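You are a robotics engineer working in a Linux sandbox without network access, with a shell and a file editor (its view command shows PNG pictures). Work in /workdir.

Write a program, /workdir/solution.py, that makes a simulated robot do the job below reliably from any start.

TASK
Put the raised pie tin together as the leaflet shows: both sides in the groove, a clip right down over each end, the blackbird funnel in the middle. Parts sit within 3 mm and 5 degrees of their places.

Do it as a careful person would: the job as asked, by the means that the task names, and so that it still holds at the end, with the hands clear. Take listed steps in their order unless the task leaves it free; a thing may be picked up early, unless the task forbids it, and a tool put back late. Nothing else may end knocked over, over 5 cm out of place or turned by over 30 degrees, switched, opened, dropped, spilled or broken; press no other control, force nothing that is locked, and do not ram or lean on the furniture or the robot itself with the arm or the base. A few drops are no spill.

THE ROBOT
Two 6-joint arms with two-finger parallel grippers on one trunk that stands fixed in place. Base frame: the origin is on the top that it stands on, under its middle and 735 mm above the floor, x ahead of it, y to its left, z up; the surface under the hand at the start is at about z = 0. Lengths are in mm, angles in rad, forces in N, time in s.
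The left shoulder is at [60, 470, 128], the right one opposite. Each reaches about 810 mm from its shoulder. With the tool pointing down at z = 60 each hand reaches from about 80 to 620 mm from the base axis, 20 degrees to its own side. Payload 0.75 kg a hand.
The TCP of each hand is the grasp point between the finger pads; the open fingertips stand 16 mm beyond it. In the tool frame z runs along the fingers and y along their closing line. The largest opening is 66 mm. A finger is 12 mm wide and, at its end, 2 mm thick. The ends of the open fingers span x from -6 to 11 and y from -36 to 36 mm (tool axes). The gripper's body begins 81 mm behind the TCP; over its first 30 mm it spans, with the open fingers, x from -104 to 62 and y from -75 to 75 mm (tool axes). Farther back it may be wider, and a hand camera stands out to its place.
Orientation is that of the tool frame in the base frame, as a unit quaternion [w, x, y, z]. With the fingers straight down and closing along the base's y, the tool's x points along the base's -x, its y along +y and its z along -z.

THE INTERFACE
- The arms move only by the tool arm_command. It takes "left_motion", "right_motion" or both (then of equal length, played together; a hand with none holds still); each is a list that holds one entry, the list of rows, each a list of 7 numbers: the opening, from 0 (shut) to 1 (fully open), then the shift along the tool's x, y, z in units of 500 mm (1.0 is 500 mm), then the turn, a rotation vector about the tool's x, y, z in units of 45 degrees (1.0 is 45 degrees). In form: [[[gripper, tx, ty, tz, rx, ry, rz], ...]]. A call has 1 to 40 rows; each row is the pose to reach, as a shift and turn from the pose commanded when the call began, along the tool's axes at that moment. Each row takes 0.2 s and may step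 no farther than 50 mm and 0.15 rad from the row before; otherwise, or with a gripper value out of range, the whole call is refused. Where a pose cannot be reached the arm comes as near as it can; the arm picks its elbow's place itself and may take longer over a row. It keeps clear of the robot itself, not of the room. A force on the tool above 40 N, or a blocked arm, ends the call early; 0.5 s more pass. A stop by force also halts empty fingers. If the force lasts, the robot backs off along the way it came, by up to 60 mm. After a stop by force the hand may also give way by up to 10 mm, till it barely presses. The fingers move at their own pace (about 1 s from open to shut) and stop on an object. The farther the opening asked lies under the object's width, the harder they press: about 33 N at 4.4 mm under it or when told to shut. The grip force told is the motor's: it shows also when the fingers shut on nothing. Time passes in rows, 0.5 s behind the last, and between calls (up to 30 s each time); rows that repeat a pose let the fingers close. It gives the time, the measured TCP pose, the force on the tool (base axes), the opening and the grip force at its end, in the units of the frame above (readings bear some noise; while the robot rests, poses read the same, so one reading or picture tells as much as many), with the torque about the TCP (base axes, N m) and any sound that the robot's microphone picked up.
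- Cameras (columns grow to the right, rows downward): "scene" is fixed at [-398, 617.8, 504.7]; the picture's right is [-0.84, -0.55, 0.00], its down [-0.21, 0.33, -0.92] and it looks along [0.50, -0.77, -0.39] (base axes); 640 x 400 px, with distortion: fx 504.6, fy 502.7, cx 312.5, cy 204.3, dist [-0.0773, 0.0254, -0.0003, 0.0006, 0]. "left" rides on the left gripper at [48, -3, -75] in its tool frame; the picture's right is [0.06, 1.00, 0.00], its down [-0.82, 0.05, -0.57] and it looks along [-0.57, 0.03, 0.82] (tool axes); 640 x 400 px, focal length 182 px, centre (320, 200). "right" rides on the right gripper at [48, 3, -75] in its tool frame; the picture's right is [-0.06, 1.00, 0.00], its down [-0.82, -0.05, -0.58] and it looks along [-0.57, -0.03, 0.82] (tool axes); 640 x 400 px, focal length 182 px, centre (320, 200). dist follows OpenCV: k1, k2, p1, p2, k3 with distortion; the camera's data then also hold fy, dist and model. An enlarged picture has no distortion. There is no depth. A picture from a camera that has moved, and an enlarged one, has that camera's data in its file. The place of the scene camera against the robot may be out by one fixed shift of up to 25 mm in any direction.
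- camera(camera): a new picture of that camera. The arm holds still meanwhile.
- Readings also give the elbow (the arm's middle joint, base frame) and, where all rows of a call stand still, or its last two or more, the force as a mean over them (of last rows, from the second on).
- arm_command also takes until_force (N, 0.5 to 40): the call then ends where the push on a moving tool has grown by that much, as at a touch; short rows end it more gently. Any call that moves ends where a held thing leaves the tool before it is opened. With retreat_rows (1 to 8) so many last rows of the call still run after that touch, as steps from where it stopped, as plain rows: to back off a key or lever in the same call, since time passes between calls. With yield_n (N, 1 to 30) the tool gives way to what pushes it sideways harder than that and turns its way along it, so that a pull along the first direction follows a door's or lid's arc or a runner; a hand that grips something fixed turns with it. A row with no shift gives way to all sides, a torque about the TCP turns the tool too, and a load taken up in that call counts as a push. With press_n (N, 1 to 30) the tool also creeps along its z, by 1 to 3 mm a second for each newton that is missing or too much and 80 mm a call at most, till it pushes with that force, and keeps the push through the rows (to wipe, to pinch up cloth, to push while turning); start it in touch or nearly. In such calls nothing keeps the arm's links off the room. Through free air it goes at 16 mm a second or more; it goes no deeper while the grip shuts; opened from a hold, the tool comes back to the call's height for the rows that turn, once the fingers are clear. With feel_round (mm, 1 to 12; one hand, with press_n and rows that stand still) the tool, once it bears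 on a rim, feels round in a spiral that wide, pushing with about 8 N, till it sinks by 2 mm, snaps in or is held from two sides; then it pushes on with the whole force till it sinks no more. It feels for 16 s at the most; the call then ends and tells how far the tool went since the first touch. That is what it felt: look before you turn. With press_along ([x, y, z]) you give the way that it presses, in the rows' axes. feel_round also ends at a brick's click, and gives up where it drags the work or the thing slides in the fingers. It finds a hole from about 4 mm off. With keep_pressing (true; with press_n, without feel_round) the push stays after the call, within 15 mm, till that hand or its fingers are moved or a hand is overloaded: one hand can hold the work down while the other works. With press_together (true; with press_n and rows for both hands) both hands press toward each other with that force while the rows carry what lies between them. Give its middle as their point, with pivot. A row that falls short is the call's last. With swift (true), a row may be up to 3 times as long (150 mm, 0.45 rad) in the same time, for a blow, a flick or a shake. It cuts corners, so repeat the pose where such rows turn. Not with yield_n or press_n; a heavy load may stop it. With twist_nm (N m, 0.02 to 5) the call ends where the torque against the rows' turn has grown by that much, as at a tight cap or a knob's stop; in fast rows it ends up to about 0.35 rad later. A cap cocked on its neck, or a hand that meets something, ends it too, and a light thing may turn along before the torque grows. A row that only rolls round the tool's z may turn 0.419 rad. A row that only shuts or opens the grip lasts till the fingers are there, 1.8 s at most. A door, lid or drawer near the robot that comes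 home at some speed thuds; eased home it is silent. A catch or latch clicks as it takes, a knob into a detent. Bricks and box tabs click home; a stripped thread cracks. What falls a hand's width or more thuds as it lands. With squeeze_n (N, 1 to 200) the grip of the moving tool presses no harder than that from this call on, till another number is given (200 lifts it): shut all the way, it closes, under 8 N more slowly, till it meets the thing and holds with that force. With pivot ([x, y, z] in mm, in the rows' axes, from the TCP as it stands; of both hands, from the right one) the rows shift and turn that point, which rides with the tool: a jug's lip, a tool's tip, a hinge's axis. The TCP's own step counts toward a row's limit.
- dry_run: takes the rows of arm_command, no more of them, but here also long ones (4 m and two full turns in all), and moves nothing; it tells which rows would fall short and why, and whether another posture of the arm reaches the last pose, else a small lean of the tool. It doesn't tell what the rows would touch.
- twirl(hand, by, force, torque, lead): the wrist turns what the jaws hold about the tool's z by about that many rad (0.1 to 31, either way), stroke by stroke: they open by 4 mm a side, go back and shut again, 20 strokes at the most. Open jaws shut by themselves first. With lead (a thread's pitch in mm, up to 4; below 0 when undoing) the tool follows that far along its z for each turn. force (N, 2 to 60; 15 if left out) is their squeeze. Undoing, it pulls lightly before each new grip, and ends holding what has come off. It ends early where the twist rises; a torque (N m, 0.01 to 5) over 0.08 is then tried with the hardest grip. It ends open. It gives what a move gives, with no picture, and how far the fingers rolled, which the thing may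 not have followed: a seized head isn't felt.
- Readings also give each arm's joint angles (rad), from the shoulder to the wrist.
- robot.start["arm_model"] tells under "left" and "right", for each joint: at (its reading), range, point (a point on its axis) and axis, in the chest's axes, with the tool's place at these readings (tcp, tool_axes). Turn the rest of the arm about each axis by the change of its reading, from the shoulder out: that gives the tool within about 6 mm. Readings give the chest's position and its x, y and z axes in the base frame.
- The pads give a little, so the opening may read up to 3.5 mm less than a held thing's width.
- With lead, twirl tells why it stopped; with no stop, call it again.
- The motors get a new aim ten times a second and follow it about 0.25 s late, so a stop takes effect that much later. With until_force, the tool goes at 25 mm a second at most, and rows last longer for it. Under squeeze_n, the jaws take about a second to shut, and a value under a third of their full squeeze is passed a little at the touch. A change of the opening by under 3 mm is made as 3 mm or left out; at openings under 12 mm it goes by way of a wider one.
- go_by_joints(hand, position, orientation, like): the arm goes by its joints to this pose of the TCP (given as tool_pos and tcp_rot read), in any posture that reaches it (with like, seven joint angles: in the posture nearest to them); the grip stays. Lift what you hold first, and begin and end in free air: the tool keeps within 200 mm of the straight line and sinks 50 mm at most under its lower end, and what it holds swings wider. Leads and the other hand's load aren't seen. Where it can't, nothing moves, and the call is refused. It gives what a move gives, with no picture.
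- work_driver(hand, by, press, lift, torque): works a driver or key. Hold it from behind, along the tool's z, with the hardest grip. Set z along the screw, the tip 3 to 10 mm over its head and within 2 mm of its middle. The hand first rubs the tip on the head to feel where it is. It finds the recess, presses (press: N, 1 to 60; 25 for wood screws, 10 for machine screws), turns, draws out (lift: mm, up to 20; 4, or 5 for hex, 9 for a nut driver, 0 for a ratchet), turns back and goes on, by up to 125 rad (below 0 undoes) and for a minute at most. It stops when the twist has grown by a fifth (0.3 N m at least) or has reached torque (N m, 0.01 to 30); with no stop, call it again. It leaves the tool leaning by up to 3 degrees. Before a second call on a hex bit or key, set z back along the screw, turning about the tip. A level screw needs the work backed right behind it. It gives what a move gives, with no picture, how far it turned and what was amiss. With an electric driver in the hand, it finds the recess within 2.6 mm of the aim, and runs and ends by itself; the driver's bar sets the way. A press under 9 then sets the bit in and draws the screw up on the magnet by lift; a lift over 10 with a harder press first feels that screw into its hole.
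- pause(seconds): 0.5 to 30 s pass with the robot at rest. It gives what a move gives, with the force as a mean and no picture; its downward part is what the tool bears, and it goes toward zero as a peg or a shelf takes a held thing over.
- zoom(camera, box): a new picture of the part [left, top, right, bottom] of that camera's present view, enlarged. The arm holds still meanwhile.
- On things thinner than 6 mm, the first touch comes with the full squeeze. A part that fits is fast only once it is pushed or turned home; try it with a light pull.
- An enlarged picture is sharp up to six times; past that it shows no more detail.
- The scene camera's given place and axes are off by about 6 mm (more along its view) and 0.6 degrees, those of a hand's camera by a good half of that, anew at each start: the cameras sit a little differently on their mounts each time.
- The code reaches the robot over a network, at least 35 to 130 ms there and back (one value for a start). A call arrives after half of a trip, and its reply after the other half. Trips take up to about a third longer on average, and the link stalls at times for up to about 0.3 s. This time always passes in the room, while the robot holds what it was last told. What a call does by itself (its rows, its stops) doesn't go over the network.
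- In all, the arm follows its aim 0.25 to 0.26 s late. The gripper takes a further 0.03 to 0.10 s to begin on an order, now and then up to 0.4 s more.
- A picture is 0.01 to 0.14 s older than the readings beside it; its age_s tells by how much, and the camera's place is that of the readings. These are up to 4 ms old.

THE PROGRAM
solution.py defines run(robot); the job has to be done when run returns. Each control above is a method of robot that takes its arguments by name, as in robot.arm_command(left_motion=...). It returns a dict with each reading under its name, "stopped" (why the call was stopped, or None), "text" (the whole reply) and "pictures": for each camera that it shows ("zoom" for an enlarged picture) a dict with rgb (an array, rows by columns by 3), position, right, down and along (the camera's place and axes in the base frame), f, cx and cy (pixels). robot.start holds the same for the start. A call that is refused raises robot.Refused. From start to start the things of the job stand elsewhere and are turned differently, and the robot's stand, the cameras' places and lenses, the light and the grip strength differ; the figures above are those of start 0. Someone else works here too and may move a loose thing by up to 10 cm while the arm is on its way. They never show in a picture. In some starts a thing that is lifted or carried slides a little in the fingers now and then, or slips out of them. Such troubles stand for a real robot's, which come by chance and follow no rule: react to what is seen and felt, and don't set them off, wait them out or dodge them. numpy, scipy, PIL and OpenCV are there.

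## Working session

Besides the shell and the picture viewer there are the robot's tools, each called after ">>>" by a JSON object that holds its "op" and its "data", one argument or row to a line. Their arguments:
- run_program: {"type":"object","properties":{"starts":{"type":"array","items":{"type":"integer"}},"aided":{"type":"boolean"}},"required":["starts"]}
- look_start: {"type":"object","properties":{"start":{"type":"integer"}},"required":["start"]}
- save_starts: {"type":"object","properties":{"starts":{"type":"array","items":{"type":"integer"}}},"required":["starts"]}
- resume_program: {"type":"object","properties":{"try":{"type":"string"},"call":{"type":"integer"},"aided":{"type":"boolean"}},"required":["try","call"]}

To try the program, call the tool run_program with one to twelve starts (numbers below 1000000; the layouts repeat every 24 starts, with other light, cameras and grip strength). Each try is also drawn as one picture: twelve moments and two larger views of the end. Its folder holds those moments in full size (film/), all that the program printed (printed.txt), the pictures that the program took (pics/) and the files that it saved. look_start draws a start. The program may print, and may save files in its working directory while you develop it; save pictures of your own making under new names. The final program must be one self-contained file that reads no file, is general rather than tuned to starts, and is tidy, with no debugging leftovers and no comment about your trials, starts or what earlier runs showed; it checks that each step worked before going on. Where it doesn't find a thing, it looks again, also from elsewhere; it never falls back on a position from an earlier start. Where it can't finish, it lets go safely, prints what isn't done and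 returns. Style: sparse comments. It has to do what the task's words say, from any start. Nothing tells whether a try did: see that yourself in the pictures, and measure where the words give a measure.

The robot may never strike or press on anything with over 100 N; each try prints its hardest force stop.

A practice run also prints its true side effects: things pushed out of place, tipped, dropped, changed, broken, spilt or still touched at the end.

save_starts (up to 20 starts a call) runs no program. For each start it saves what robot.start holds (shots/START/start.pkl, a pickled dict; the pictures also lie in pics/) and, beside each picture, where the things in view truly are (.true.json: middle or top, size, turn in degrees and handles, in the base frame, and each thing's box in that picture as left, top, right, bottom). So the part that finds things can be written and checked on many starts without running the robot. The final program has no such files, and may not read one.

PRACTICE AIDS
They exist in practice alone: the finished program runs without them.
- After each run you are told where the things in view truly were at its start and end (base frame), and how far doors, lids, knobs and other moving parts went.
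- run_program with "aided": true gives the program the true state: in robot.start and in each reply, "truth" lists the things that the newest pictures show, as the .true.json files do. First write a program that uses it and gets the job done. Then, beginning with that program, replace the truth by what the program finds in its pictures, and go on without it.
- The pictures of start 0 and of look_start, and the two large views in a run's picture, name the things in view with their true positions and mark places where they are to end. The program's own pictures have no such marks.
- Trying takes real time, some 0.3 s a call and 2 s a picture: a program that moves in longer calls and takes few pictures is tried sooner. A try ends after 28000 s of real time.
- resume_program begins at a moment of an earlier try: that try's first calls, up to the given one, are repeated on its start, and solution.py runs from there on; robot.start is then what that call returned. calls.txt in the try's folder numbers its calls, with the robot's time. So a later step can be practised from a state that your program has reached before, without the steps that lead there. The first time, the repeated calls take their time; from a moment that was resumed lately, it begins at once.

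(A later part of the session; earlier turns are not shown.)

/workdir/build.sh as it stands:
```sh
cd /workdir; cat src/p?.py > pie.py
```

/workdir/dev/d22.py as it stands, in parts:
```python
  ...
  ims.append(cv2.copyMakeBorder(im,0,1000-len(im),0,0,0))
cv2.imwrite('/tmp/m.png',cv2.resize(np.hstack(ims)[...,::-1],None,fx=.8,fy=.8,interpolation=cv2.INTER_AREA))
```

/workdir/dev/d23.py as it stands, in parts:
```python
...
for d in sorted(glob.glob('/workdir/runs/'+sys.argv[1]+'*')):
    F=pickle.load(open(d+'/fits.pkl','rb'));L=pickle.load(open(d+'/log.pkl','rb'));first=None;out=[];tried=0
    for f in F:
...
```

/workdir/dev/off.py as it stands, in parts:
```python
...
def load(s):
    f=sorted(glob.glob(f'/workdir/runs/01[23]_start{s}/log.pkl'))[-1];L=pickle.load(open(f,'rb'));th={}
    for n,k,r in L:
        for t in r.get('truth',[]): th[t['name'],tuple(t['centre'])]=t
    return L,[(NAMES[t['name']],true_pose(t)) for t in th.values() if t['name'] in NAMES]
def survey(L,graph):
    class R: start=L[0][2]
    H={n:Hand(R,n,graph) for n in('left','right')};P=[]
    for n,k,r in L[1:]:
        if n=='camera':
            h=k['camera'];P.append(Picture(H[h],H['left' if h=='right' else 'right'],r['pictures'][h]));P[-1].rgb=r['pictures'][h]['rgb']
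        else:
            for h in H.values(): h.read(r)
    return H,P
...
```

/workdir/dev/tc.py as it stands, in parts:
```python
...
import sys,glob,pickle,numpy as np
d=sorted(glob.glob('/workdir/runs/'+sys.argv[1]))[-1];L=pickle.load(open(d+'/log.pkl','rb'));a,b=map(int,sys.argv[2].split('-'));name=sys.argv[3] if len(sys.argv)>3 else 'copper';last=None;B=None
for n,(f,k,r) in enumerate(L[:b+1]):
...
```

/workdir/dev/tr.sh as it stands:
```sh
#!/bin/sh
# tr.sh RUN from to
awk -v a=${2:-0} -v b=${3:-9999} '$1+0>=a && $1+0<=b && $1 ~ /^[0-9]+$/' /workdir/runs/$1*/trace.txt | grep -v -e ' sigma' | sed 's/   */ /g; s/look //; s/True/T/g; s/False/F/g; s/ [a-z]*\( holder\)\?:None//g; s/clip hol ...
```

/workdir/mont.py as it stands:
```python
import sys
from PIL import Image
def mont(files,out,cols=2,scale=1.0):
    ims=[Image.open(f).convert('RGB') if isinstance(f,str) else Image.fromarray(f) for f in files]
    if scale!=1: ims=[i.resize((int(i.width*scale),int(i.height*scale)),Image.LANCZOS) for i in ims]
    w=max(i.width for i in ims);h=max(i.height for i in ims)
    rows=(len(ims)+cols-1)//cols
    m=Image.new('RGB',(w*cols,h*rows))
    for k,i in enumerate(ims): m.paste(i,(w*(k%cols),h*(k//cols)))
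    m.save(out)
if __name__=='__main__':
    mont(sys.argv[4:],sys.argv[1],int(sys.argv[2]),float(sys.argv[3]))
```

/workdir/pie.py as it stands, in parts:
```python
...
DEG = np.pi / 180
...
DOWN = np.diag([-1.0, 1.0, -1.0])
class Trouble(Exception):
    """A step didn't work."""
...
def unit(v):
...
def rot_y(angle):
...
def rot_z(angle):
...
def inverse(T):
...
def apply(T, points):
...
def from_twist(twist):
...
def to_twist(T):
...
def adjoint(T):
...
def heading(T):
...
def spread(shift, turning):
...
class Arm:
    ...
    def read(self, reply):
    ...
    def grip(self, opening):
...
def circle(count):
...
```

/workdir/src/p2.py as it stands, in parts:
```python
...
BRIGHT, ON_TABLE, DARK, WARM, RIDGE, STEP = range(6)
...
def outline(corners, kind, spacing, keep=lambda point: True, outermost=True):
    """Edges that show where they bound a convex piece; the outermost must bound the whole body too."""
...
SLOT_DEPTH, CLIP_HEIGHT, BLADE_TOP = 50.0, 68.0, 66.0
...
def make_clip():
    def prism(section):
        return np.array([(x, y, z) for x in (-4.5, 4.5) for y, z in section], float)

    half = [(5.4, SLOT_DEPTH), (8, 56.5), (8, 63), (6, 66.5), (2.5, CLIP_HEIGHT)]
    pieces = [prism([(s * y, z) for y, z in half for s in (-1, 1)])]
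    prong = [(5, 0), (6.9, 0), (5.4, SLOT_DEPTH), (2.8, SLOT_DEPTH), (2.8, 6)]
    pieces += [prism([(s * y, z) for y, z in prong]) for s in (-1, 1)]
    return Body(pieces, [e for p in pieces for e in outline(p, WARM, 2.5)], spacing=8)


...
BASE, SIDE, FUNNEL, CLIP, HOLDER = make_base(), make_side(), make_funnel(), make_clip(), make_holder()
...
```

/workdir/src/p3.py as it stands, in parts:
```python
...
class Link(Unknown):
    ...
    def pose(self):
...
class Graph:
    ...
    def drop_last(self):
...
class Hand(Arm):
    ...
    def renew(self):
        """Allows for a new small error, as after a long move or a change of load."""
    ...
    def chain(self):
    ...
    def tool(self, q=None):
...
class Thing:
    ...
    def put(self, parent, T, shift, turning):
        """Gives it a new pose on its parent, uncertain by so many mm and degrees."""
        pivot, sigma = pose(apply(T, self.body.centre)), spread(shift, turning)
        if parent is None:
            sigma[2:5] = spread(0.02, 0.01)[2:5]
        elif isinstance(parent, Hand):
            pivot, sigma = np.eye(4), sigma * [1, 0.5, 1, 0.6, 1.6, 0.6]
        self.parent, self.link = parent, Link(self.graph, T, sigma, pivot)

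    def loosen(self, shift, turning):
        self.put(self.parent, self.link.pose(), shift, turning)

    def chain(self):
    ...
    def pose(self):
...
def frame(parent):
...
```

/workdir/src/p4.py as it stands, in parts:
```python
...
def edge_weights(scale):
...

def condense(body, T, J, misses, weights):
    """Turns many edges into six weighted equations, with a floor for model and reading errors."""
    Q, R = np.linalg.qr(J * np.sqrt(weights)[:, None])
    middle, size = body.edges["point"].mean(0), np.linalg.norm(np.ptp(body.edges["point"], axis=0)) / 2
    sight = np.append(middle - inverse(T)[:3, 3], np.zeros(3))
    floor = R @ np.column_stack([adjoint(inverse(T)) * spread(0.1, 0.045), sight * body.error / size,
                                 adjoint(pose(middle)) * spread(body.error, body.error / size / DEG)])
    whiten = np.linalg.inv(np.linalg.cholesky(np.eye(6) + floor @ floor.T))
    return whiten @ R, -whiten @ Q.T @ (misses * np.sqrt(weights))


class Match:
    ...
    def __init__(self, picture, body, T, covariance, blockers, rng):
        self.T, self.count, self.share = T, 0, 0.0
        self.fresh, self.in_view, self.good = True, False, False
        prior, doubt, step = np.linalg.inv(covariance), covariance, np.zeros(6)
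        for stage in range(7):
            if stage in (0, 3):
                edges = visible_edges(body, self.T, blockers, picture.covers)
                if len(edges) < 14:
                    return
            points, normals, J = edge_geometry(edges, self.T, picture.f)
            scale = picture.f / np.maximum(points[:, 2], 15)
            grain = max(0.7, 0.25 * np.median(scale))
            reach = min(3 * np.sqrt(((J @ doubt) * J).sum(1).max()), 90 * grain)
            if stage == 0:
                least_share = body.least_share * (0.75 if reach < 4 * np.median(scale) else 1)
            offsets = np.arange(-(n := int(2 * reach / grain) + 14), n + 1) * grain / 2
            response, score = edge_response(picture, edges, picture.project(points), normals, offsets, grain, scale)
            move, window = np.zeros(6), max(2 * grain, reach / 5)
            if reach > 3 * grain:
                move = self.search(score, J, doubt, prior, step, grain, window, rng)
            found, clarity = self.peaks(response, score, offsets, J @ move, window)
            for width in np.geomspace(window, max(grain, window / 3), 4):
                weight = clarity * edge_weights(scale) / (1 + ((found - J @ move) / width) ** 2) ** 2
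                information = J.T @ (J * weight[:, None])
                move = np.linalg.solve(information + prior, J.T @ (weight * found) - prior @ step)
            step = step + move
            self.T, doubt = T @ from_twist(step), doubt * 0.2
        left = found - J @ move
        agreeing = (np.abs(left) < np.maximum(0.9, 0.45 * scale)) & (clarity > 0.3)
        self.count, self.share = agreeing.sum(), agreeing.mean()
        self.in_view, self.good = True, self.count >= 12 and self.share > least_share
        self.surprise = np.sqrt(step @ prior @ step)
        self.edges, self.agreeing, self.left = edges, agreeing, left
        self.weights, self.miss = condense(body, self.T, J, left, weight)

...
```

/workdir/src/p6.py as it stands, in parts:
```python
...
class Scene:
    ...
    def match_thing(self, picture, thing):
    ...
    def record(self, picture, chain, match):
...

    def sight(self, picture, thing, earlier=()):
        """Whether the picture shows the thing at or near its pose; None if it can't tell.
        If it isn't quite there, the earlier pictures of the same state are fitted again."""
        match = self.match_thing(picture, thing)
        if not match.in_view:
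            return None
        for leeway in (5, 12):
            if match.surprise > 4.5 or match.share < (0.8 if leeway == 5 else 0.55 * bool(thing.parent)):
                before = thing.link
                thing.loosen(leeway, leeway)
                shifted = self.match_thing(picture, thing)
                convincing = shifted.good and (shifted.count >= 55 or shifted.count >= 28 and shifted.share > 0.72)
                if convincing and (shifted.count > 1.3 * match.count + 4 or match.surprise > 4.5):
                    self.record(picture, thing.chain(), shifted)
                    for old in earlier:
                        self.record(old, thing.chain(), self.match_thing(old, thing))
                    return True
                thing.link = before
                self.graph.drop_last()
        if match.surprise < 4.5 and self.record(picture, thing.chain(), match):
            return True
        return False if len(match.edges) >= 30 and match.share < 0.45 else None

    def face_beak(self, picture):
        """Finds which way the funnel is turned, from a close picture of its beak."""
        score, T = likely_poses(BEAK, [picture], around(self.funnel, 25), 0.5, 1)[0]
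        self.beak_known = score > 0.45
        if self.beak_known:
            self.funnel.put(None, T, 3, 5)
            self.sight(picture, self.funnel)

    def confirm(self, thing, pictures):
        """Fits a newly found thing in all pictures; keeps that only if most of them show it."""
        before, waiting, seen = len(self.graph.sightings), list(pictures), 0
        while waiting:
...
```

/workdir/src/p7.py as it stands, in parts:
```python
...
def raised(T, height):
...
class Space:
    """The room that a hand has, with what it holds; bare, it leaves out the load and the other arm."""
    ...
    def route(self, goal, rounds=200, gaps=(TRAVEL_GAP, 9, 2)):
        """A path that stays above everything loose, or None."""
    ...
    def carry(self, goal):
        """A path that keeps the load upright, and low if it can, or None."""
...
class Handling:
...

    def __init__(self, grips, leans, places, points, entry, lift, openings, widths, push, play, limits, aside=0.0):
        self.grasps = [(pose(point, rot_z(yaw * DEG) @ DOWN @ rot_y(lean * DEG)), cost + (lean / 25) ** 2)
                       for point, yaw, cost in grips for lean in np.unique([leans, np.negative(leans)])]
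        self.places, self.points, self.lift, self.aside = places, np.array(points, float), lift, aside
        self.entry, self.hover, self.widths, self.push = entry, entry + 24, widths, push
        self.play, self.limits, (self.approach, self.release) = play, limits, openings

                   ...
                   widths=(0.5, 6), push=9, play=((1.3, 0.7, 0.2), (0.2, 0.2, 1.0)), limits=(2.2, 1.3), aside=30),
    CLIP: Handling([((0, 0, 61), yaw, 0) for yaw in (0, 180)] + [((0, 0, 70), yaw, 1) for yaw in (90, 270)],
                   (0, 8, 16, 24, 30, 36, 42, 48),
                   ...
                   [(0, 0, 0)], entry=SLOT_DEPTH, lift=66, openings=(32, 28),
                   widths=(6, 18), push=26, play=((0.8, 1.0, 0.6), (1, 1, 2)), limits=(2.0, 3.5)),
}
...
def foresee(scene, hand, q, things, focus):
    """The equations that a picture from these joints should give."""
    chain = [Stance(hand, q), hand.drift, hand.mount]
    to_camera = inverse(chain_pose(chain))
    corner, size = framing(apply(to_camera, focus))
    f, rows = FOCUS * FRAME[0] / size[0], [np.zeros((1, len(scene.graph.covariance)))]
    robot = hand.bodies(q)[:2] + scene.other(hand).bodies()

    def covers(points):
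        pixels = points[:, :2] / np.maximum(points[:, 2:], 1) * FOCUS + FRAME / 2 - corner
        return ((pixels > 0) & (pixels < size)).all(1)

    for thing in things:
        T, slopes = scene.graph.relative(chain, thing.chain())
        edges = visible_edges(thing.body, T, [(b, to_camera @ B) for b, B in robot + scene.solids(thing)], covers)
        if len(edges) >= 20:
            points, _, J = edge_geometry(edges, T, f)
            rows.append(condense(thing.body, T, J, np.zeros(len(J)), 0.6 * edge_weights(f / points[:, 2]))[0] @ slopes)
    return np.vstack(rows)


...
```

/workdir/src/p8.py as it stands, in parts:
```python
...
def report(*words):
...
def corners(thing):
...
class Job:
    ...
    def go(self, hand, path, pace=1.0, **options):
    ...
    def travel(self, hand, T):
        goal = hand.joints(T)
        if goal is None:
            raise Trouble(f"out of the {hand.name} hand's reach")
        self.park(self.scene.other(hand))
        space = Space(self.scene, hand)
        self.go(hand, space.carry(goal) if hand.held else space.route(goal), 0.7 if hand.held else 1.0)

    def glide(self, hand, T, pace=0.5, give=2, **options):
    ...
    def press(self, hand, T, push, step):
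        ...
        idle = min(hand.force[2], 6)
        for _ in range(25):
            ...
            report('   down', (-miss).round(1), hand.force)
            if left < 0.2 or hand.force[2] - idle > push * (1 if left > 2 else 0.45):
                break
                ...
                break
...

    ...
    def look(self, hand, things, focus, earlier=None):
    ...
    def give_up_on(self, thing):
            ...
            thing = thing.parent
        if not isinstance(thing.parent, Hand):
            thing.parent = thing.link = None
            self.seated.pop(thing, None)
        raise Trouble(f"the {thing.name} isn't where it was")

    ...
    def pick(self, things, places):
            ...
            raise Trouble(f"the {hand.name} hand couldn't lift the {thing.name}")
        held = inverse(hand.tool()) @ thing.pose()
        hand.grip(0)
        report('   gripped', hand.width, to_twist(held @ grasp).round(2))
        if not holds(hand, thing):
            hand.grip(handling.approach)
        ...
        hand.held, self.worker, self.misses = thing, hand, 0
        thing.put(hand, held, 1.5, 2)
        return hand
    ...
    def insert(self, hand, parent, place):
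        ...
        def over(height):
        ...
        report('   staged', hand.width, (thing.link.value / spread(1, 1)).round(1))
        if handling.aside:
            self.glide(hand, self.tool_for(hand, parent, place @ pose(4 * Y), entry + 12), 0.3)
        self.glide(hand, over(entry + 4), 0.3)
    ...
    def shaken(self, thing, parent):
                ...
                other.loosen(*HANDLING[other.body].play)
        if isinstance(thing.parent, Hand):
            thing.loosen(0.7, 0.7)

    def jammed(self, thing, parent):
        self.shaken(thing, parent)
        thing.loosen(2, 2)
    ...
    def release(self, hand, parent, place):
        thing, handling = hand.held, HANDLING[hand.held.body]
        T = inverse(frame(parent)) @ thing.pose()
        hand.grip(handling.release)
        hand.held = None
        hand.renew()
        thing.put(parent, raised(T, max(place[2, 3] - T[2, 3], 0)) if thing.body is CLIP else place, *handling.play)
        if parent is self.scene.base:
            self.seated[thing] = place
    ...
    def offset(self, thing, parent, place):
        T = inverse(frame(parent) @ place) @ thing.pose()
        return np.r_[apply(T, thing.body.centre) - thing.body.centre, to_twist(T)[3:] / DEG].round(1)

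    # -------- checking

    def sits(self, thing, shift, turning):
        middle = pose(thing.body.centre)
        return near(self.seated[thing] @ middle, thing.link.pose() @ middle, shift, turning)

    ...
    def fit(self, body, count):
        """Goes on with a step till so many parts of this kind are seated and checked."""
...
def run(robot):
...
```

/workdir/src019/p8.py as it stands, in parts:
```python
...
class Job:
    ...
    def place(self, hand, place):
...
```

```bash
cd /workdir; cat > dev/er.py <<'E'
"""er.py RUN a-b name: estimate errors (minus the base's error) per look"""
import sys,glob,re,numpy as np
a,b=map(int,sys.argv[2].split('-'));name=sys.argv[3]
for d in sorted(glob.glob('/workdir/runs/'+sys.argv[1])):
    n=0;B=np.zeros(4);out=[]
    for l in open(d+'/trace.txt'):
        w=l.split()
        if w[0].isdigit():
            n=int(w[0]);who=w[2][0] if len(w)>2 else ''
            if a<=n<=b and w[1] in('gripped','pressed','midway','lifted','staged'): out.append(w[1].upper())
        elif w[0]=='err':
            e={k:np.array(v.split(),float) for k,v in re.findall(r'(\w+)\[([^\]]*)\]',l)}
            B=e.get('base',B)
            if a<=n<=b and name in e: out.append(f"{n}{who}({','.join(f'{v:.0f}' for v in (e[name]-B*[1,1,0,1]))})".replace('-0','0'))
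    print(d[-7:],*out)
E
python dev/er.py 021_start14 130-273 clip; python dev/er.py 021_start69 140-300 clip; python dev/er.py 021_start5 138-335 clip;  python dev/er.py 021_start52 179-335 clip; python dev/tc.py 021_start14 150-273
```

```text
start14 140r(-2,1,0,0) 144r(-2,1,0,0) GRIPPED 149r(-1,1,0,-1) LIFTED 151r(-1,0,-1,-1) 153l(-1,-1,0,-1) 155l(-2,-1,0,4) STAGED 157r(0,0,0,-2) 159l(-1,0,1,4) 179r(0,1,0,3) 181l(0,0,0,3) MIDWAY PRESSED 198r(-1,0,-1,1) 200l(-1,0,0,1) 204r(-2,2,-4,1) 208r(-2,2,-4,0) GRIPPED 212r(-2,2,-1,-2) LIFTED 215r(1,0,0,-2) 217l(1,-1,0,-2) 219l(1,-1,0,-2) STAGED 221r(1,0,1,-1) 223l(1,0,2,-1) 243r(0,0,0,-1) 245l(1,0,0,-1) 247l(1,0,0,1) MIDWAY PRESSED 264r(1,1,0,1) 266l(1,0,1,0) 267r(-34,-178,0,-1) 269l(-1,0,0,2) 271l(-1,0,0,2)
start69 148r(0,1,0,0) 152r(0,1,0,0) GRIPPED 157r(1,0,2,0) LIFTED 159r(1,-1,0,0) 161l(1,-2,-1,-3) STAGED 163r(1,-1,0,-2) 165l(0,0,0,-6) 167l(0,1,2,-6) 187r(0,0,2,-3) 189l(0,-1,-1,-2) MIDWAY PRESSED 208r(1,0,0,-2) 210l(1,0,0,-2) 214r(-1,2,-6,-1) 216l(-1,2,-6,-1) 220r(-1,1,-1,0) GRIPPED 224r(0,1,0,-1) LIFTED 229r(0,0,0,-1) 231l(1,-1,1,-1) STAGED 233r(0,0,1,0) 235l(0,0,1,0) 255r(0,0,0,0) 257l(-1,0,1,0) 259l(0,0,1,0) MIDWAY PRESSED 278r(0,2,0,0) 280l(0,1,0,-1) 281r(1,0,0,0) 283l(1,0,0,0) 285l(1,1,0,3) 286r(1,1,0,3) 288l(0,0,0,4) 290l(0,0,0,4) 293l(1,0,0,4) 298r(1,0,0,4)
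_start5 142r(1,0,0,0) 146r(1,0,0,0) GRIPPED 150r(1,0,-1,0) LIFTED 153r(0,0,1,-1) 155l(-1,0,1,-1) 157l(0,0,1,-1) STAGED 159r(0,0,1,-1) 161l(0,0,1,-1) 175r(1,0,1,-2) 177l(1,1,1,-2) 179l(1,1,1,-2) MIDWAY PRESSED 198r(4,1,0,0) 200l(2,-1,0,0) 201r(2,-1,0,0) 203l(2,-1,0,0) 205l(2,-1,0,0) 209l(2,-1,0,0) 211r(2,-1,0,-1) 215l(2,-1,0,-1) GRIPPED 218l(2,-1,0,0) 220r(0,0,1,1) 223r(0,0,1,1) 225l(0,0,1,0) 227r(0,0,1,1) MIDWAY PRESSED 246l(0,-1,0,0) 248r(1,0,1,-3) 253r(1,-1,0,0) 257r(1,0,0,0) GRIPPED 261r(2,-1,9,-1) LIFTED 264r(1,0,10,-1) 266l(-1,1,1,0) 268l(0,0,0,-1) STAGED 270r(-1,1,1,-1) 272l(-2,1,0,-1) 286r(-2,1,0,0) 290l(-4,2,-1,1) 292l(-4,2,-1,0) 294l(-3,3,1,0) MIDWAY PRESSED 323r(-1,4,1,0) 325l(-5,3,-1,-2) 326r(-4,3,-1,-1) 328l(-4,3,1,-1) 330l(-3,3,1,-1) 332l(-2,1,1,0)
start52 183r(2,-2,0,0) 187r(2,-2,0,0) GRIPPED 191r(1,-2,-1,2) LIFTED 194r(0,-1,-1,2) 196l(0,-1,-1,2) 198l(0,-1,0,1) STAGED 200r(1,-1,0,2) 202l(1,-1,0,2) 227r(1,0,0,2) 229l(0,-1,0,2) MIDWAY PRESSED 247r(0,-1,0,0) 249l(0,-1,0,0) 253r(2,-3,-6,0) 255l(2,-2,-1,1) 259r(2,-2,-2,1) GRIPPED 263r(2,4,-2,1) LIFTED 267r(-6,-2,-1,1) 269l(-1,-1,-1,1) 271l(-1,0,-1,1) STAGED 273r(0,0,0,1) 275l(0,0,0,0) 298r(1,1,-1,0) 300l(1,2,-1,0) 302l(0,1,-1,0) MIDWAY PRESSED 328r(1,3,0,0) 330l(1,3,0,0) 331r(1,3,0,0) 333l(1,3,0,0)
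150 (90, 1, 137, 1, 0); 154 (90, 2, 137, 1, 0); 156 (91, -2, 116, -4, 0); 158 (91, -2, 116, -5, 0); 160 (90, -2, 115, -4, 0); 161 (88, -1, 116, -4, 0); 162 (89, 0, 113, -4, 0); 163 (89, 0, 111, -4, 0); 164 (89, 0, 108, -4, 0); 165 (90, 0, 105, -4, 0); 166 (89, 0, 103, -4, 0); 167 (89, 0, 102, -4, 0); 168 (89, 0, 101, -4, 0); 170 (90, 0, 101, -4, 0); 171 (87, 0, 101, -4, 0); 172 (87, 0, 98, -4, 1); 173 (88, 0, 94, -4, 1); 174 (89, 0, 91, -4, 1); 175 (89, 1, 87, -4, 1); 176 (89, 0, 86, -4, 1); 177 (89, 0, 85, -4, 1); 178 (90, 0, 85, -4, 1); 180 (90, 0, 86, -4, 1); 182 (90, 0, 78, -3, 1); 183 (89, 0, 76, -3, 1); 184 (89, 0, 73, -3, 1); 185 (89, 1, 68, -3, 1); 186 (90, 0, 63, -4, 1); 188 (90, 0, 63, -4, 0); 189 (90, 1, 63, -4, 0); 191 (89, 1, 63, -4, 0); 193 (90, 1, 63, -4, 0); 204; 214 (-88, -1, 137, 2, 1); 216 (-89, -1, 137, 2, 1); 217 (90, 1, 63, -4, 0) (-89, -1, 137, 2, 1); 220 (90, 1, 63, -4, 0) (-91, -2, 117, 2, 0); 221 (-91, -2, 117, 2, 0); 222 (-91, -2, 116, 2, 0); 224 (-90, -2, 114, 2, 0); 225 (-89, -1, 115, 2, 0); 226 (-91, -2, 119, 2, 1); 227 (-90, -2, 115, 2, 1); 228 (-90, -2, 113, 2, 1); 229 (-90, -2, 111, 2, 1); 230 (-90, -2, 108, 2, 1); 231 (-90, -2, 107, 2, 1); 232 (-90, -2, 104, 2, 1); 233 (-89, -1, 99, 2, 1); 235 (-90, -2, 99, 2, 1); 236 (-91, -1, 98, 2, 2); 237 (-90, -1, 94, 2, 2); 238 (-90, -1, 92, 2, 2); 239 (-90, -1, 90, 3, 2); 240 (-89, -1, 86, 3, 2); 248 (-90, 0, 80, -2, 0); 249 (-92, 1, 80, -2, 0); 250 (-92, 1, 76, -2, 1); 251 (-90, 0, 71, -2, 1); 252 (-89, 0, 67, -2, 1); 253 (-89, 0, 65, -2, 1); 254 (-89, 0, 63, -2, 1); 255 (-90, 1, 63, -2, 0); 256 (-90, 1, 63, -2, 1); 257 (-91, 1, 63, -2, 1); 260 (-91, 1, 63, -2, 0); 269 (90, 0, 63, -4, 0) (-91, 1, 63, -2, 0); 
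```

```bash
cd /workdir/dev; cat > sc.py <<'E'
"""sc.py RUN:call ... : crops round the last clip fit -> /tmp/m.png"""
from off import *
ims=[];name='clip';cache={}
for a in sys.argv[1:]:
    if ':' not in a: name=a;continue
    r,ns=a.split(':');d=sorted(glob.glob('/workdir/runs/'+r))[-1]
    L,F=pickle.load(open(d+'/log.pkl','rb')),pickle.load(open(d+'/fits.pkl','rb'))
    for n in map(int,ns.split(',')):
        p=list(L[n][2]['pictures'].values())[0];fs=[f for f in F if f[0]==n and f[1]==name]
        if not fs: continue
        us=[(lambda P:P[:,:2]/P[:,2:]*p['f']+[p['cx'],p['cy']])(apply(f[2],f[3])) for f in fs]
        c=(us[0].min(0)+us[0].max(0))/2;k=min(380/(np.ptp(us[0][:,0])+30),480/(np.ptp(us[0][:,1])+30))
        im=cv2.warpAffine(p['rgb'],np.array([[k,0,190-k*c[0]+k/2-.5],[0,k,240-k*c[1]+k/2-.5]]),(380,480),flags=cv2.INTER_CUBIC)
        for j,(f,u) in enumerate(list(zip(fs,us))[:2]):
            for x,o in zip((u-c)*k+[189.5,239.5],f[4]): cv2.circle(im,tuple((x*16).astype(int)),24,[[(255,0,0),(0,255,0)],[(255,0,255),(0,255,255)]][j][int(o)],-1,cv2.LINE_AA,4)
        cv2.putText(im,f"{r[-2:]} {n}",(4,22),0,.7,(255,255,0),2);ims.append(im)
while len(ims)%5: ims.append(0*ims[0])
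cv2.imwrite('/tmp/m.png',np.vstack([np.hstack(ims[i:i+5]) for i in range(0,len(ims),5)])[...,::-1])
E
python sc.py 021_start5:286,290,292,294,325 021_start52:328,330,333,253 021_start14:139,155,159 021_start69:285,293,161 && echo ok
```

```text
ok
```

View /tmp/m.png

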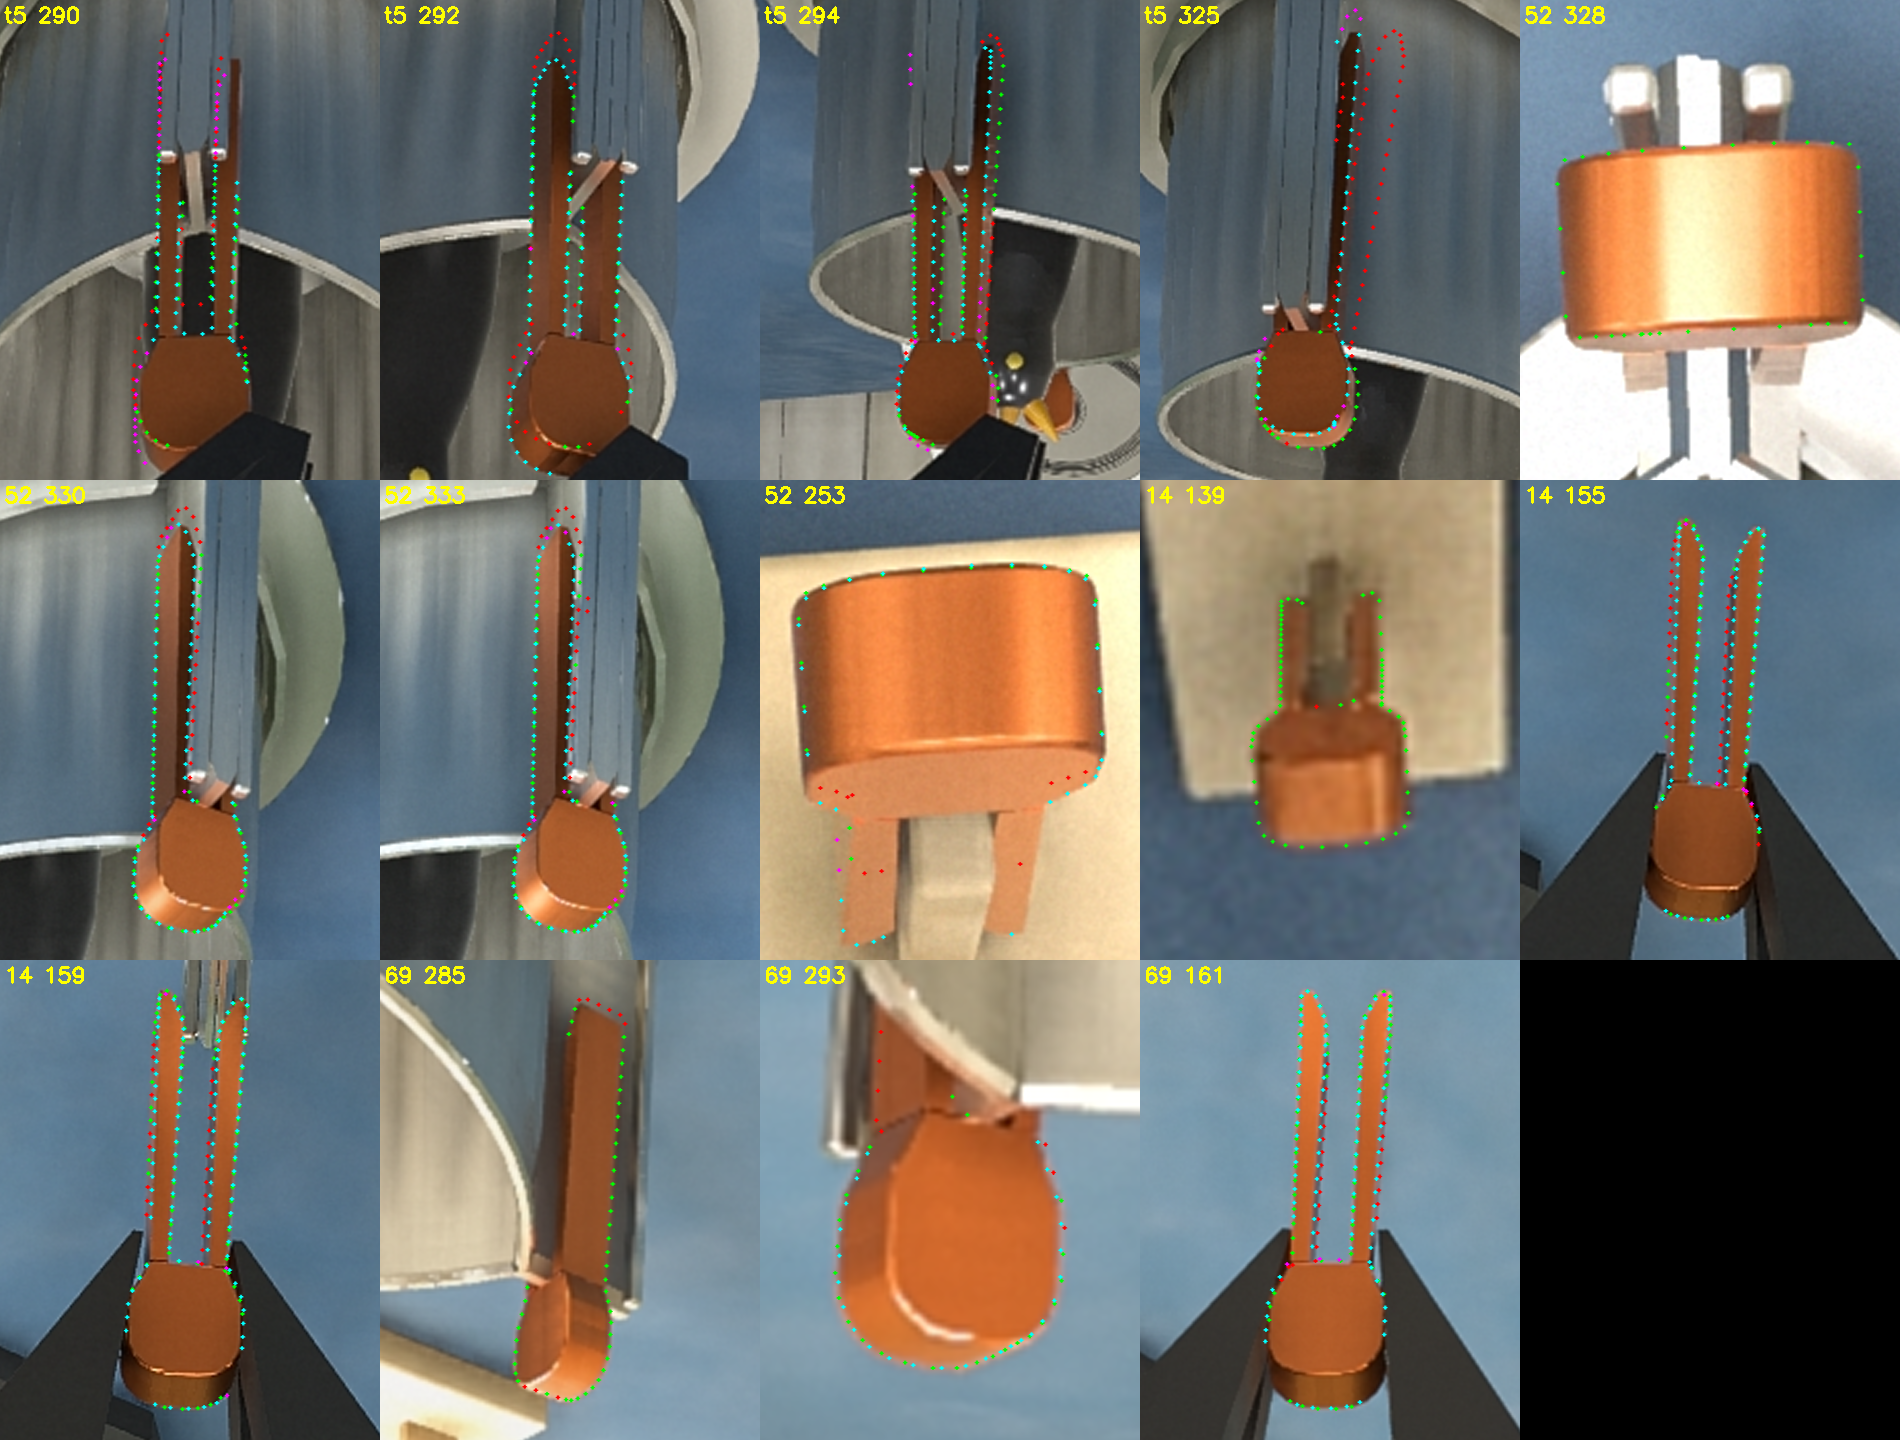

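```bash
cd /workdir; rm -rf src021; cp -r src src021; python - <<'E'
def sub(f,*pairs):
    s=open(f).read()
    for a,b in pairs:
        assert s.count(a)==1,(f,a,s.count(a))
        s=s.replace(a,b)
    open(f,'w').write(s)
sub('src/p4.py',
('''def condense(body, T, J, misses, weights):
    """Turns many edges into six weighted equations, with a floor for model and reading errors."""
    Q, R = np.linalg.qr(J * np.sqrt(weights)[:, None])
    middle, size = body.edges["point"].mean(0), np.linalg.norm(np.ptp(body.edges["point"], axis=0)) / 2
    sight = np.append(middle - inverse(T)[:3, 3], np.zeros(3))
    floor = R @ np.column_stack([adjoint(inverse(T)) * spread(0.1, 0.045), sight * body.error / size,
                                 adjoint(pose(middle)) * spread(body.error, body.error / size / DEG)])
    whiten = np.linalg.inv(np.linalg.cholesky(np.eye(6) + floor @ floor.T))
''','''def model_doubt(body, edges, T):
    """The covariance of the twist by which errors of the model and of the readings mislead a fit."""
    middle = edges["point"].mean(0)
    sight, levers = middle - inverse(T)[:3, 3], edges["point"] - middle
    zoom, *turning = (body.error / (1 + np.linalg.norm(np.cross(levers, axis), axis=1).max())
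                      for axis in (unit(sight), X, Y, Z))
    twists = np.column_stack([adjoint(inverse(T)) * spread(0.1, 0.045), np.append(zoom * sight, np.zeros(3)),
                              adjoint(pose(middle)) * spread(body.error, np.degrees(turning))])
    return twists @ twists.T


def condense(J, misses, weights, floor):
    """Turns many edges into six weighted equations that are no surer than a floor."""
    Q, R = np.linalg.qr(J * np.sqrt(weights)[:, None])
    whiten = np.linalg.inv(np.linalg.cholesky(np.eye(6) + R @ floor @ R.T))
'''),
('''        prior, doubt, step = np.linalg.inv(covariance), covariance, np.zeros(6)
''',''),
('''                    return
            points''','''                    return
            if stage == 0:
                doubt = covariance + model_doubt(body, edges, T)
                prior, step = np.linalg.inv(doubt), np.zeros(6)
            points'''),
('condense(body, self.T, J, left, weight)','condense(J, left, weight, model_doubt(body, edges, self.T))'))
sub('src/p7.py',
('''            rows.append(condense(thing.body, T, J, np.zeros(len(J)), 0.6 * edge_weights(f / points[:, 2]))[0] @ slopes)
''','''            weights = 0.6 * edge_weights(f / points[:, 2])
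            rows.append(condense(J, 0 * weights, weights, model_doubt(thing.body, edges, T))[0] @ slopes)
'''),
('''widths, push, play, limits, aside=0.0):
        self.grasps = [(pose(point, rot_z(yaw * DEG) @ DOWN @ rot_y(lean * DEG)), cost + (lean / 25) ** 2)
''','''widths, push, play, limits, aside=0.0, bite=(0, 0, 0)):
        self.grasps = [(pose(point, rot_z(yaw * DEG) @ DOWN @ rot_y(lean * DEG)) @ inverse(pose(bite)), cost + (lean / 25) ** 2)
'''),
('[((0, 0, 61), yaw, 0) for yaw in (0, 180)] + [((0, 0, 70), yaw, 1) for yaw in (90, 270)]','[((0, 0, 62), yaw, 0) for yaw in (0, 180)] + [((0, 0, 65), yaw, 1.5) for yaw in (90, 270)]'),
('push=26, play=((0.8, 1.0, 0.6), (1, 1, 2)), limits=(2.0, 3.5)),','push=22, play=((1.0, 0.8, 0.8), (1, 1.2, 1.2)), limits=(2.0, 3.5), bite=(3, 0, 4)),'))
sub('src/p2.py',('for e in outline(p, WARM, 2.5)], spacing=8)','for e in outline(p, WARM, 2.5)], spacing=8, error=0.3)'))
sub('src/p3.py',
('''            pivot, sigma = np.eye(4), sigma * [1, 0.5, 1, 0.6, 1.6, 0.6]
''','''            pivot, sigma = np.eye(4), sigma * [1, 0.5, 1, 0.6, 1.6, 0.6]
            if self.body is CLIP:  # the pads keep its flats square
                sigma[[1, 3, 5]] = spread(0.3, 0.5)[[1, 3, 5]]
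'''),
('''    def loosen(self, shift, turning):
        self.put(self.parent, self.link.pose(), shift, turning)
''','''    def loosen(self, shift, turning, drop=0.0):
        self.put(self.parent, self.link.pose() @ pose(-drop * self.pose()[2, :3]), shift, turning)
'''))
s=open('src/p6.py').read()
a=s.index('    def sight(');b=s.index('    def face_beak')
s=s[:a]+'''    def sight(self, picture, thing, earlier=()):
        """Whether the picture shows the thing at or near its pose; None if it can't tell.
        If it isn't quite there, the earlier pictures of the same state are fitted again."""
        match = self.match_thing(picture, thing)
        if not match.in_view:
            return None
        if found := self.follow_up(picture, thing, match):
            shifted, guess = found
            thing.loosen(*guess)
            self.record(picture, thing.chain(), shifted)
            for old in earlier:
                self.record(old, thing.chain(), self.match_thing(old, thing))
            return True
        if match.surprise < 4.5 and self.record(picture, thing.chain(), match):
            return True
        return False if len(match.edges) >= 30 and match.share < 0.45 else None

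    def follow_up(self, picture, thing, match):
        """A clearly better match, with its guess, if the thing has shifted or slid down in the fingers."""
        guesses, options = [(5, 5)] if match.share < 0.8 or match.surprise > 4.5 else [], []
        if thing.parent and match.share < 0.55:
            guesses += [(12, 12)] + [(5, 5, drop) for drop in (12, 24, 36) if isinstance(thing.parent, Hand)]
        for guess in guesses:
            before = thing.link
            thing.loosen(*guess)
            shifted = self.match_thing(picture, thing)
            thing.link = before
            self.graph.drop_last()
            convincing = shifted.good and (shifted.count >= 55 or shifted.count >= 28 and shifted.share > 0.72)
            if convincing and shifted.share > match.share + (-0.02 if match.surprise > 4.5 else 0.18):
                options.append((shifted, guess))
        return max(options, key=lambda option: option[0].count * option[0].share ** 3, default=None)

'''+s[b:]
open('src/p6.py','w').write(s)
sub('src/p8.py',
('''        space = Space(self.scene, hand)
        self.go(hand, space.carry(goal) if hand.held else space.route(goal), 0.7 if hand.held else 1.0)
''','''        space, thing = Space(self.scene, hand), hand.held
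        if not thing or (path := space.carry(goal)) is None:
            return self.go(hand, space.route(goal))
        for leg in np.array_split(path, 1 + len(path) // 5):
            width = hand.width
            self.go(hand, leg, 0.7)
            if abs(hand.width - width) > 1:
                if not self.look(hand, [thing], None)[thing]:
                    self.give_up_on(thing)
                raise Trouble(f"the {thing.name} has slid in the fingers")
'''),
('> push * (1 if left > 2 else 0.45):','> (push if left > 2 else 5):'),
('''        if not isinstance(thing.parent, Hand):
            thing.parent = thing.link = None
''','''        if isinstance(thing.parent, Hand):
            thing.loosen(5, 5, np.clip(corners(thing)[:, 2].min(), 0, 30) if thing.body is FUNNEL else 0)
        else:
            thing.parent = thing.link = None
'''),
('''        held = inverse(hand.tool()) @ thing.pose()
        hand.grip(0)
        report('   gripped', hand.width, to_twist(held @ grasp).round(2))
''','''        miss = to_twist(inverse(hand.tool()) @ thing.pose() @ grasp)
        hand.grip(0)
        report('   gripped', hand.width, miss.round(2))
'''),
('thing.put(hand, held, 1.5, 2)','thing.put(hand, from_twist(miss * [1, 0, 1, 0, 1, 0]) @ inverse(grasp), 1.5, 2)'),
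('''        if handling.aside:
''','''        if hand.tool()[2, 3] < over(entry + 12)[2, 3]:
            raise Trouble(f"the {thing.name} hangs too low")
        if handling.aside:
'''),
('''        T = inverse(frame(parent)) @ thing.pose()
        hand.grip(handling.release)
        hand.held = None
        hand.renew()
        thing.put(parent, raised(T, max(place[2, 3] - T[2, 3], 0)) if thing.body is CLIP else place, *handling.play)
''','''        T = inverse(frame(parent) @ place) @ thing.pose()
        x, y, z = apply(T, SLOT_DEPTH * Z) - SLOT_DEPTH * Z
        hand.grip(handling.release)
        hand.held = None
        hand.renew()
        upright = pose((x, y / 2, max(z, 0)), rot_z(heading(T)))
        thing.put(parent, place @ upright if thing.body is CLIP else place, *handling.play)
'''))
E
sh build.sh; python -c "import pie"; cat dev/d21.py; cat dev/off.py
```

```text
import sys,os,glob,pickle;sys.path[:0]=['/workdir/dev','/workdir']
os.environ['OPENBLAS_NUM_THREADS']='1'
import pie
from pie import *
np.set_printoptions(precision=1,suppress=True,linewidth=170)
d=sorted(glob.glob('/workdir/runs/'+sys.argv[1]+'*'))[-1];L=pickle.load(open(d+'/log.pkl','rb'))
class R:
    Refused=KeyError
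    def __init__(s): s.start=L[0][2];s.k=0
    def __getattr__(s,n):
        def f(**k):
            s.k+=1;assert L[s.k][0]==n,(s.k,n);return L[s.k][2]
        return f
r=R();J=Job(r)
try: J.assemble()
except Exception as e: print(repr(e),r.k)
S=J.scene;S.robot=None
for h in S.hands: h.robot=None
h=S.hands[0];sp=Space(S,h)
def parts(q):
    p=h.bodies(q);pts=np.vstack([apply(T,b.corners) for b,T in p[:6]])
    return np.array([pts[:-len(LIMBS[1].corners),2].min()-107,(pts-S.room[0]).min(),(S.room[1]-pts).min(),gap(p[:6],sp.solids),gap(p[:4],[p[5],(KEEP_OUT,p[6][1])])+4,gap(p[:6],sp.other)-20])
print(S.room)
for s in np.linspace(0,1,8): q=h.q+s*(home(h)-h.q);print(np.degrees(q),parts(q))
import sys; sys.path[:0]=['/workdir','/workdir/dev']
import os; os.environ['OPENBLAS_NUM_THREADS']='1'
from pie import *
import pickle,glob,time
from mont import mont
np.set_printoptions(precision=2,suppress=True,linewidth=170)
NAMES={'pie tin base':BASE,'fluted tin side':SIDE,'blackbird pie funnel':FUNNEL,'copper clip':CLIP,'clip holder':HOLDER,'leaflet':LEAFLET}
def true_pose(t):
    b=NAMES[t['name']];T=pose(t['centre'],rot_z(t['yaw']*DEG))
    return T@pose([0,-24.5 if b is SIDE else 0,-t['size'][2]/2])
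def load(s):
    f=sorted(glob.glob(f'/workdir/runs/01[23]_start{s}/log.pkl'))[-1];L=pickle.load(open(f,'rb'));th={}
    for n,k,r in L:
        for t in r.get('truth',[]): th[t['name'],tuple(t['centre'])]=t
    return L,[(NAMES[t['name']],true_pose(t)) for t in th.values() if t['name'] in NAMES]
def survey(L,graph):
    class R: start=L[0][2]
    H={n:Hand(R,n,graph) for n in('left','right')};P=[]
    for n,k,r in L[1:]:
        if n=='camera':
            h=k['camera'];P.append(Picture(H[h],H['left' if h=='right' else 'right'],r['pictures'][h]));P[-1].rgb=r['pictures'][h]['rgb']
        else:
            for h in H.values(): h.read(r)
    return H,P
def draw(p,items,k=3,crop=True,size=420):
    """items: (body,T cam frame,edges or None,agreeing or None)"""
    pts=[];cols=[]
    for b,T,e,ok in items:
        if e is None: e=visible_edges(b,T,[],p.covers)
        u=p.project(apply(T,e['point']));pts+=list(u);cols+=[(0,255,0) if ok is not None and ok[i] else (255,0,0) for i in range(len(u))]
    pts=np.array(pts).reshape(-1,2);rgb=p.rgb if hasattr(p,'rgb') else np.clip(p.colours*p.hand.tint,0,255).astype(np.uint8)
    if crop and len(pts): c=(pts.min(0)+pts.max(0))/2;k=size/(np.ptp(pts,axis=0).max()*1.2+10);o=size/2-k*c;sz=(size,size)
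    else: o=np.zeros(2);sz=(int(640*k),int(400*k))
    im=cv2.warpAffine(rgb,np.array([[k,0,o[0]],[0,k,o[1]]],float),sz,flags=cv2.INTER_CUBIC)
    for u,c in zip(pts,cols): cv2.circle(im,tuple(((u*k+o)*16).astype(int)),20,c,-1,cv2.LINE_AA,4)
    return im
```

```bash
cd /workdir; python - <<'E'
s=open('src/p8.py').read()
s=s.replace('''        if not thing or (path := space.carry(goal)) is None:
            return self.go(hand, space.route(goal))
''','''        path = space.carry(goal) if thing else space.route(goal)
        if not thing or path is None:
            return self.go(hand, path)
''')
open('src/p8.py','w').write(s)
E
sh build.sh
cat > dev/sub.py <<'E'
def sub(f,*pairs):
    f='/workdir/src/'+f+'.py';s=open(f).read()
    for a,b in pairs:
        assert s.count(a)==1,(f,a,s.count(a))
        s=s.replace(a,b)
    open(f,'w').write(s)
E
cat > dev/rp.py <<'E'
"""rp.py RUN last: loose replay of logged replies through the present code; trace in /tmp/rp/"""
import sys,os,glob,pickle;sys.path[:0]=['/workdir/dev','/workdir']
os.environ['OPENBLAS_NUM_THREADS']='1'
d=sorted(glob.glob('/workdir/runs/'+sys.argv[1]))[-1];L=pickle.load(open(d+'/log.pkl','rb'));last=int(sys.argv[2])
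os.makedirs('/workdir/runs/rp',exist_ok=True);os.chdir('/workdir/runs/rp')
import devrun
PIC=('camera','zoom')
class R:
    Refused=KeyError
    def __init__(s): s.start=L[0][2];s.k=0;s.prev=L[0][2]
    def __getattr__(s,n):
        def f(**k):
            if s.k>=last: raise StopIteration
            if n in PIC:
                while not(L[s.k+1][0] in PIC and L[s.k+1][1]['camera']==k['camera']):
                    s.k+=1
                    if L[s.k][0] not in PIC: print('skipped',s.k)
                s.k+=1;p=list(L[s.k][2]['pictures'].values())[0]
                return dict(L[s.k][2],pictures={'zoom':p,k['camera']:p})
            if L[s.k+1][0] not in PIC: s.k+=1;s.prev=L[s.k][2]
            return s.prev
        return f
devrun.run(R())
E
python dev/rp.py 021_start49 37; sh dev/tr.sh rp 22 60; grep err runs/rp/trace.txt | tail -3
```

```text
the funnel: the funnel has slid in the fingers
skipped 36
skipped 38
skipped 39
StopIteration
 22 reviewed si89/98s1 fu56/86s1 fu58/86s0
 23 left 864 funnel:T fu76/86s1
 27 left 282 funnel:T fu94/144s2 fu95/144s1
28 settle 1
 29 gripped 31.5 [-0.2 -0.6 -0. 0. -0. -0. ]
 31 left 236 funnel:T fu90/131s1 fu85/132s0
 31 lifted 31.5 [ 0.3 0.4 -0.6 -0.1 -0.9 -0.4]
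 31 deliver base [ 0. 0. 11.]
 33 left 182 funnel:T fu7/121s1 fu38/131s3 fu30/82s2 fu91/126s3 fu93/126s1 fu92/126s2
 33 TROUBLE the funnel has slid in the fingers
 34 deliver base [ 0. 0. 11.]
 36 left 182 base:T funnel:T ba5/87s1 fu93/127s3 fu89/129s1
 36 real 10 cpu 11 {'arm_command': (20, 0), 'camera': (11, 0), 'zoom': (5, 0)}
    err funnel[-7.5  1.3  0.7  0.2]t0
    err funnel[-8.1  1.4  2.2  0.2]t2
    err funnel[-20.6  -1.7   0.5  -0.8]t3 base[-19.7  -0.4  -0.5  -0. ]t0
```

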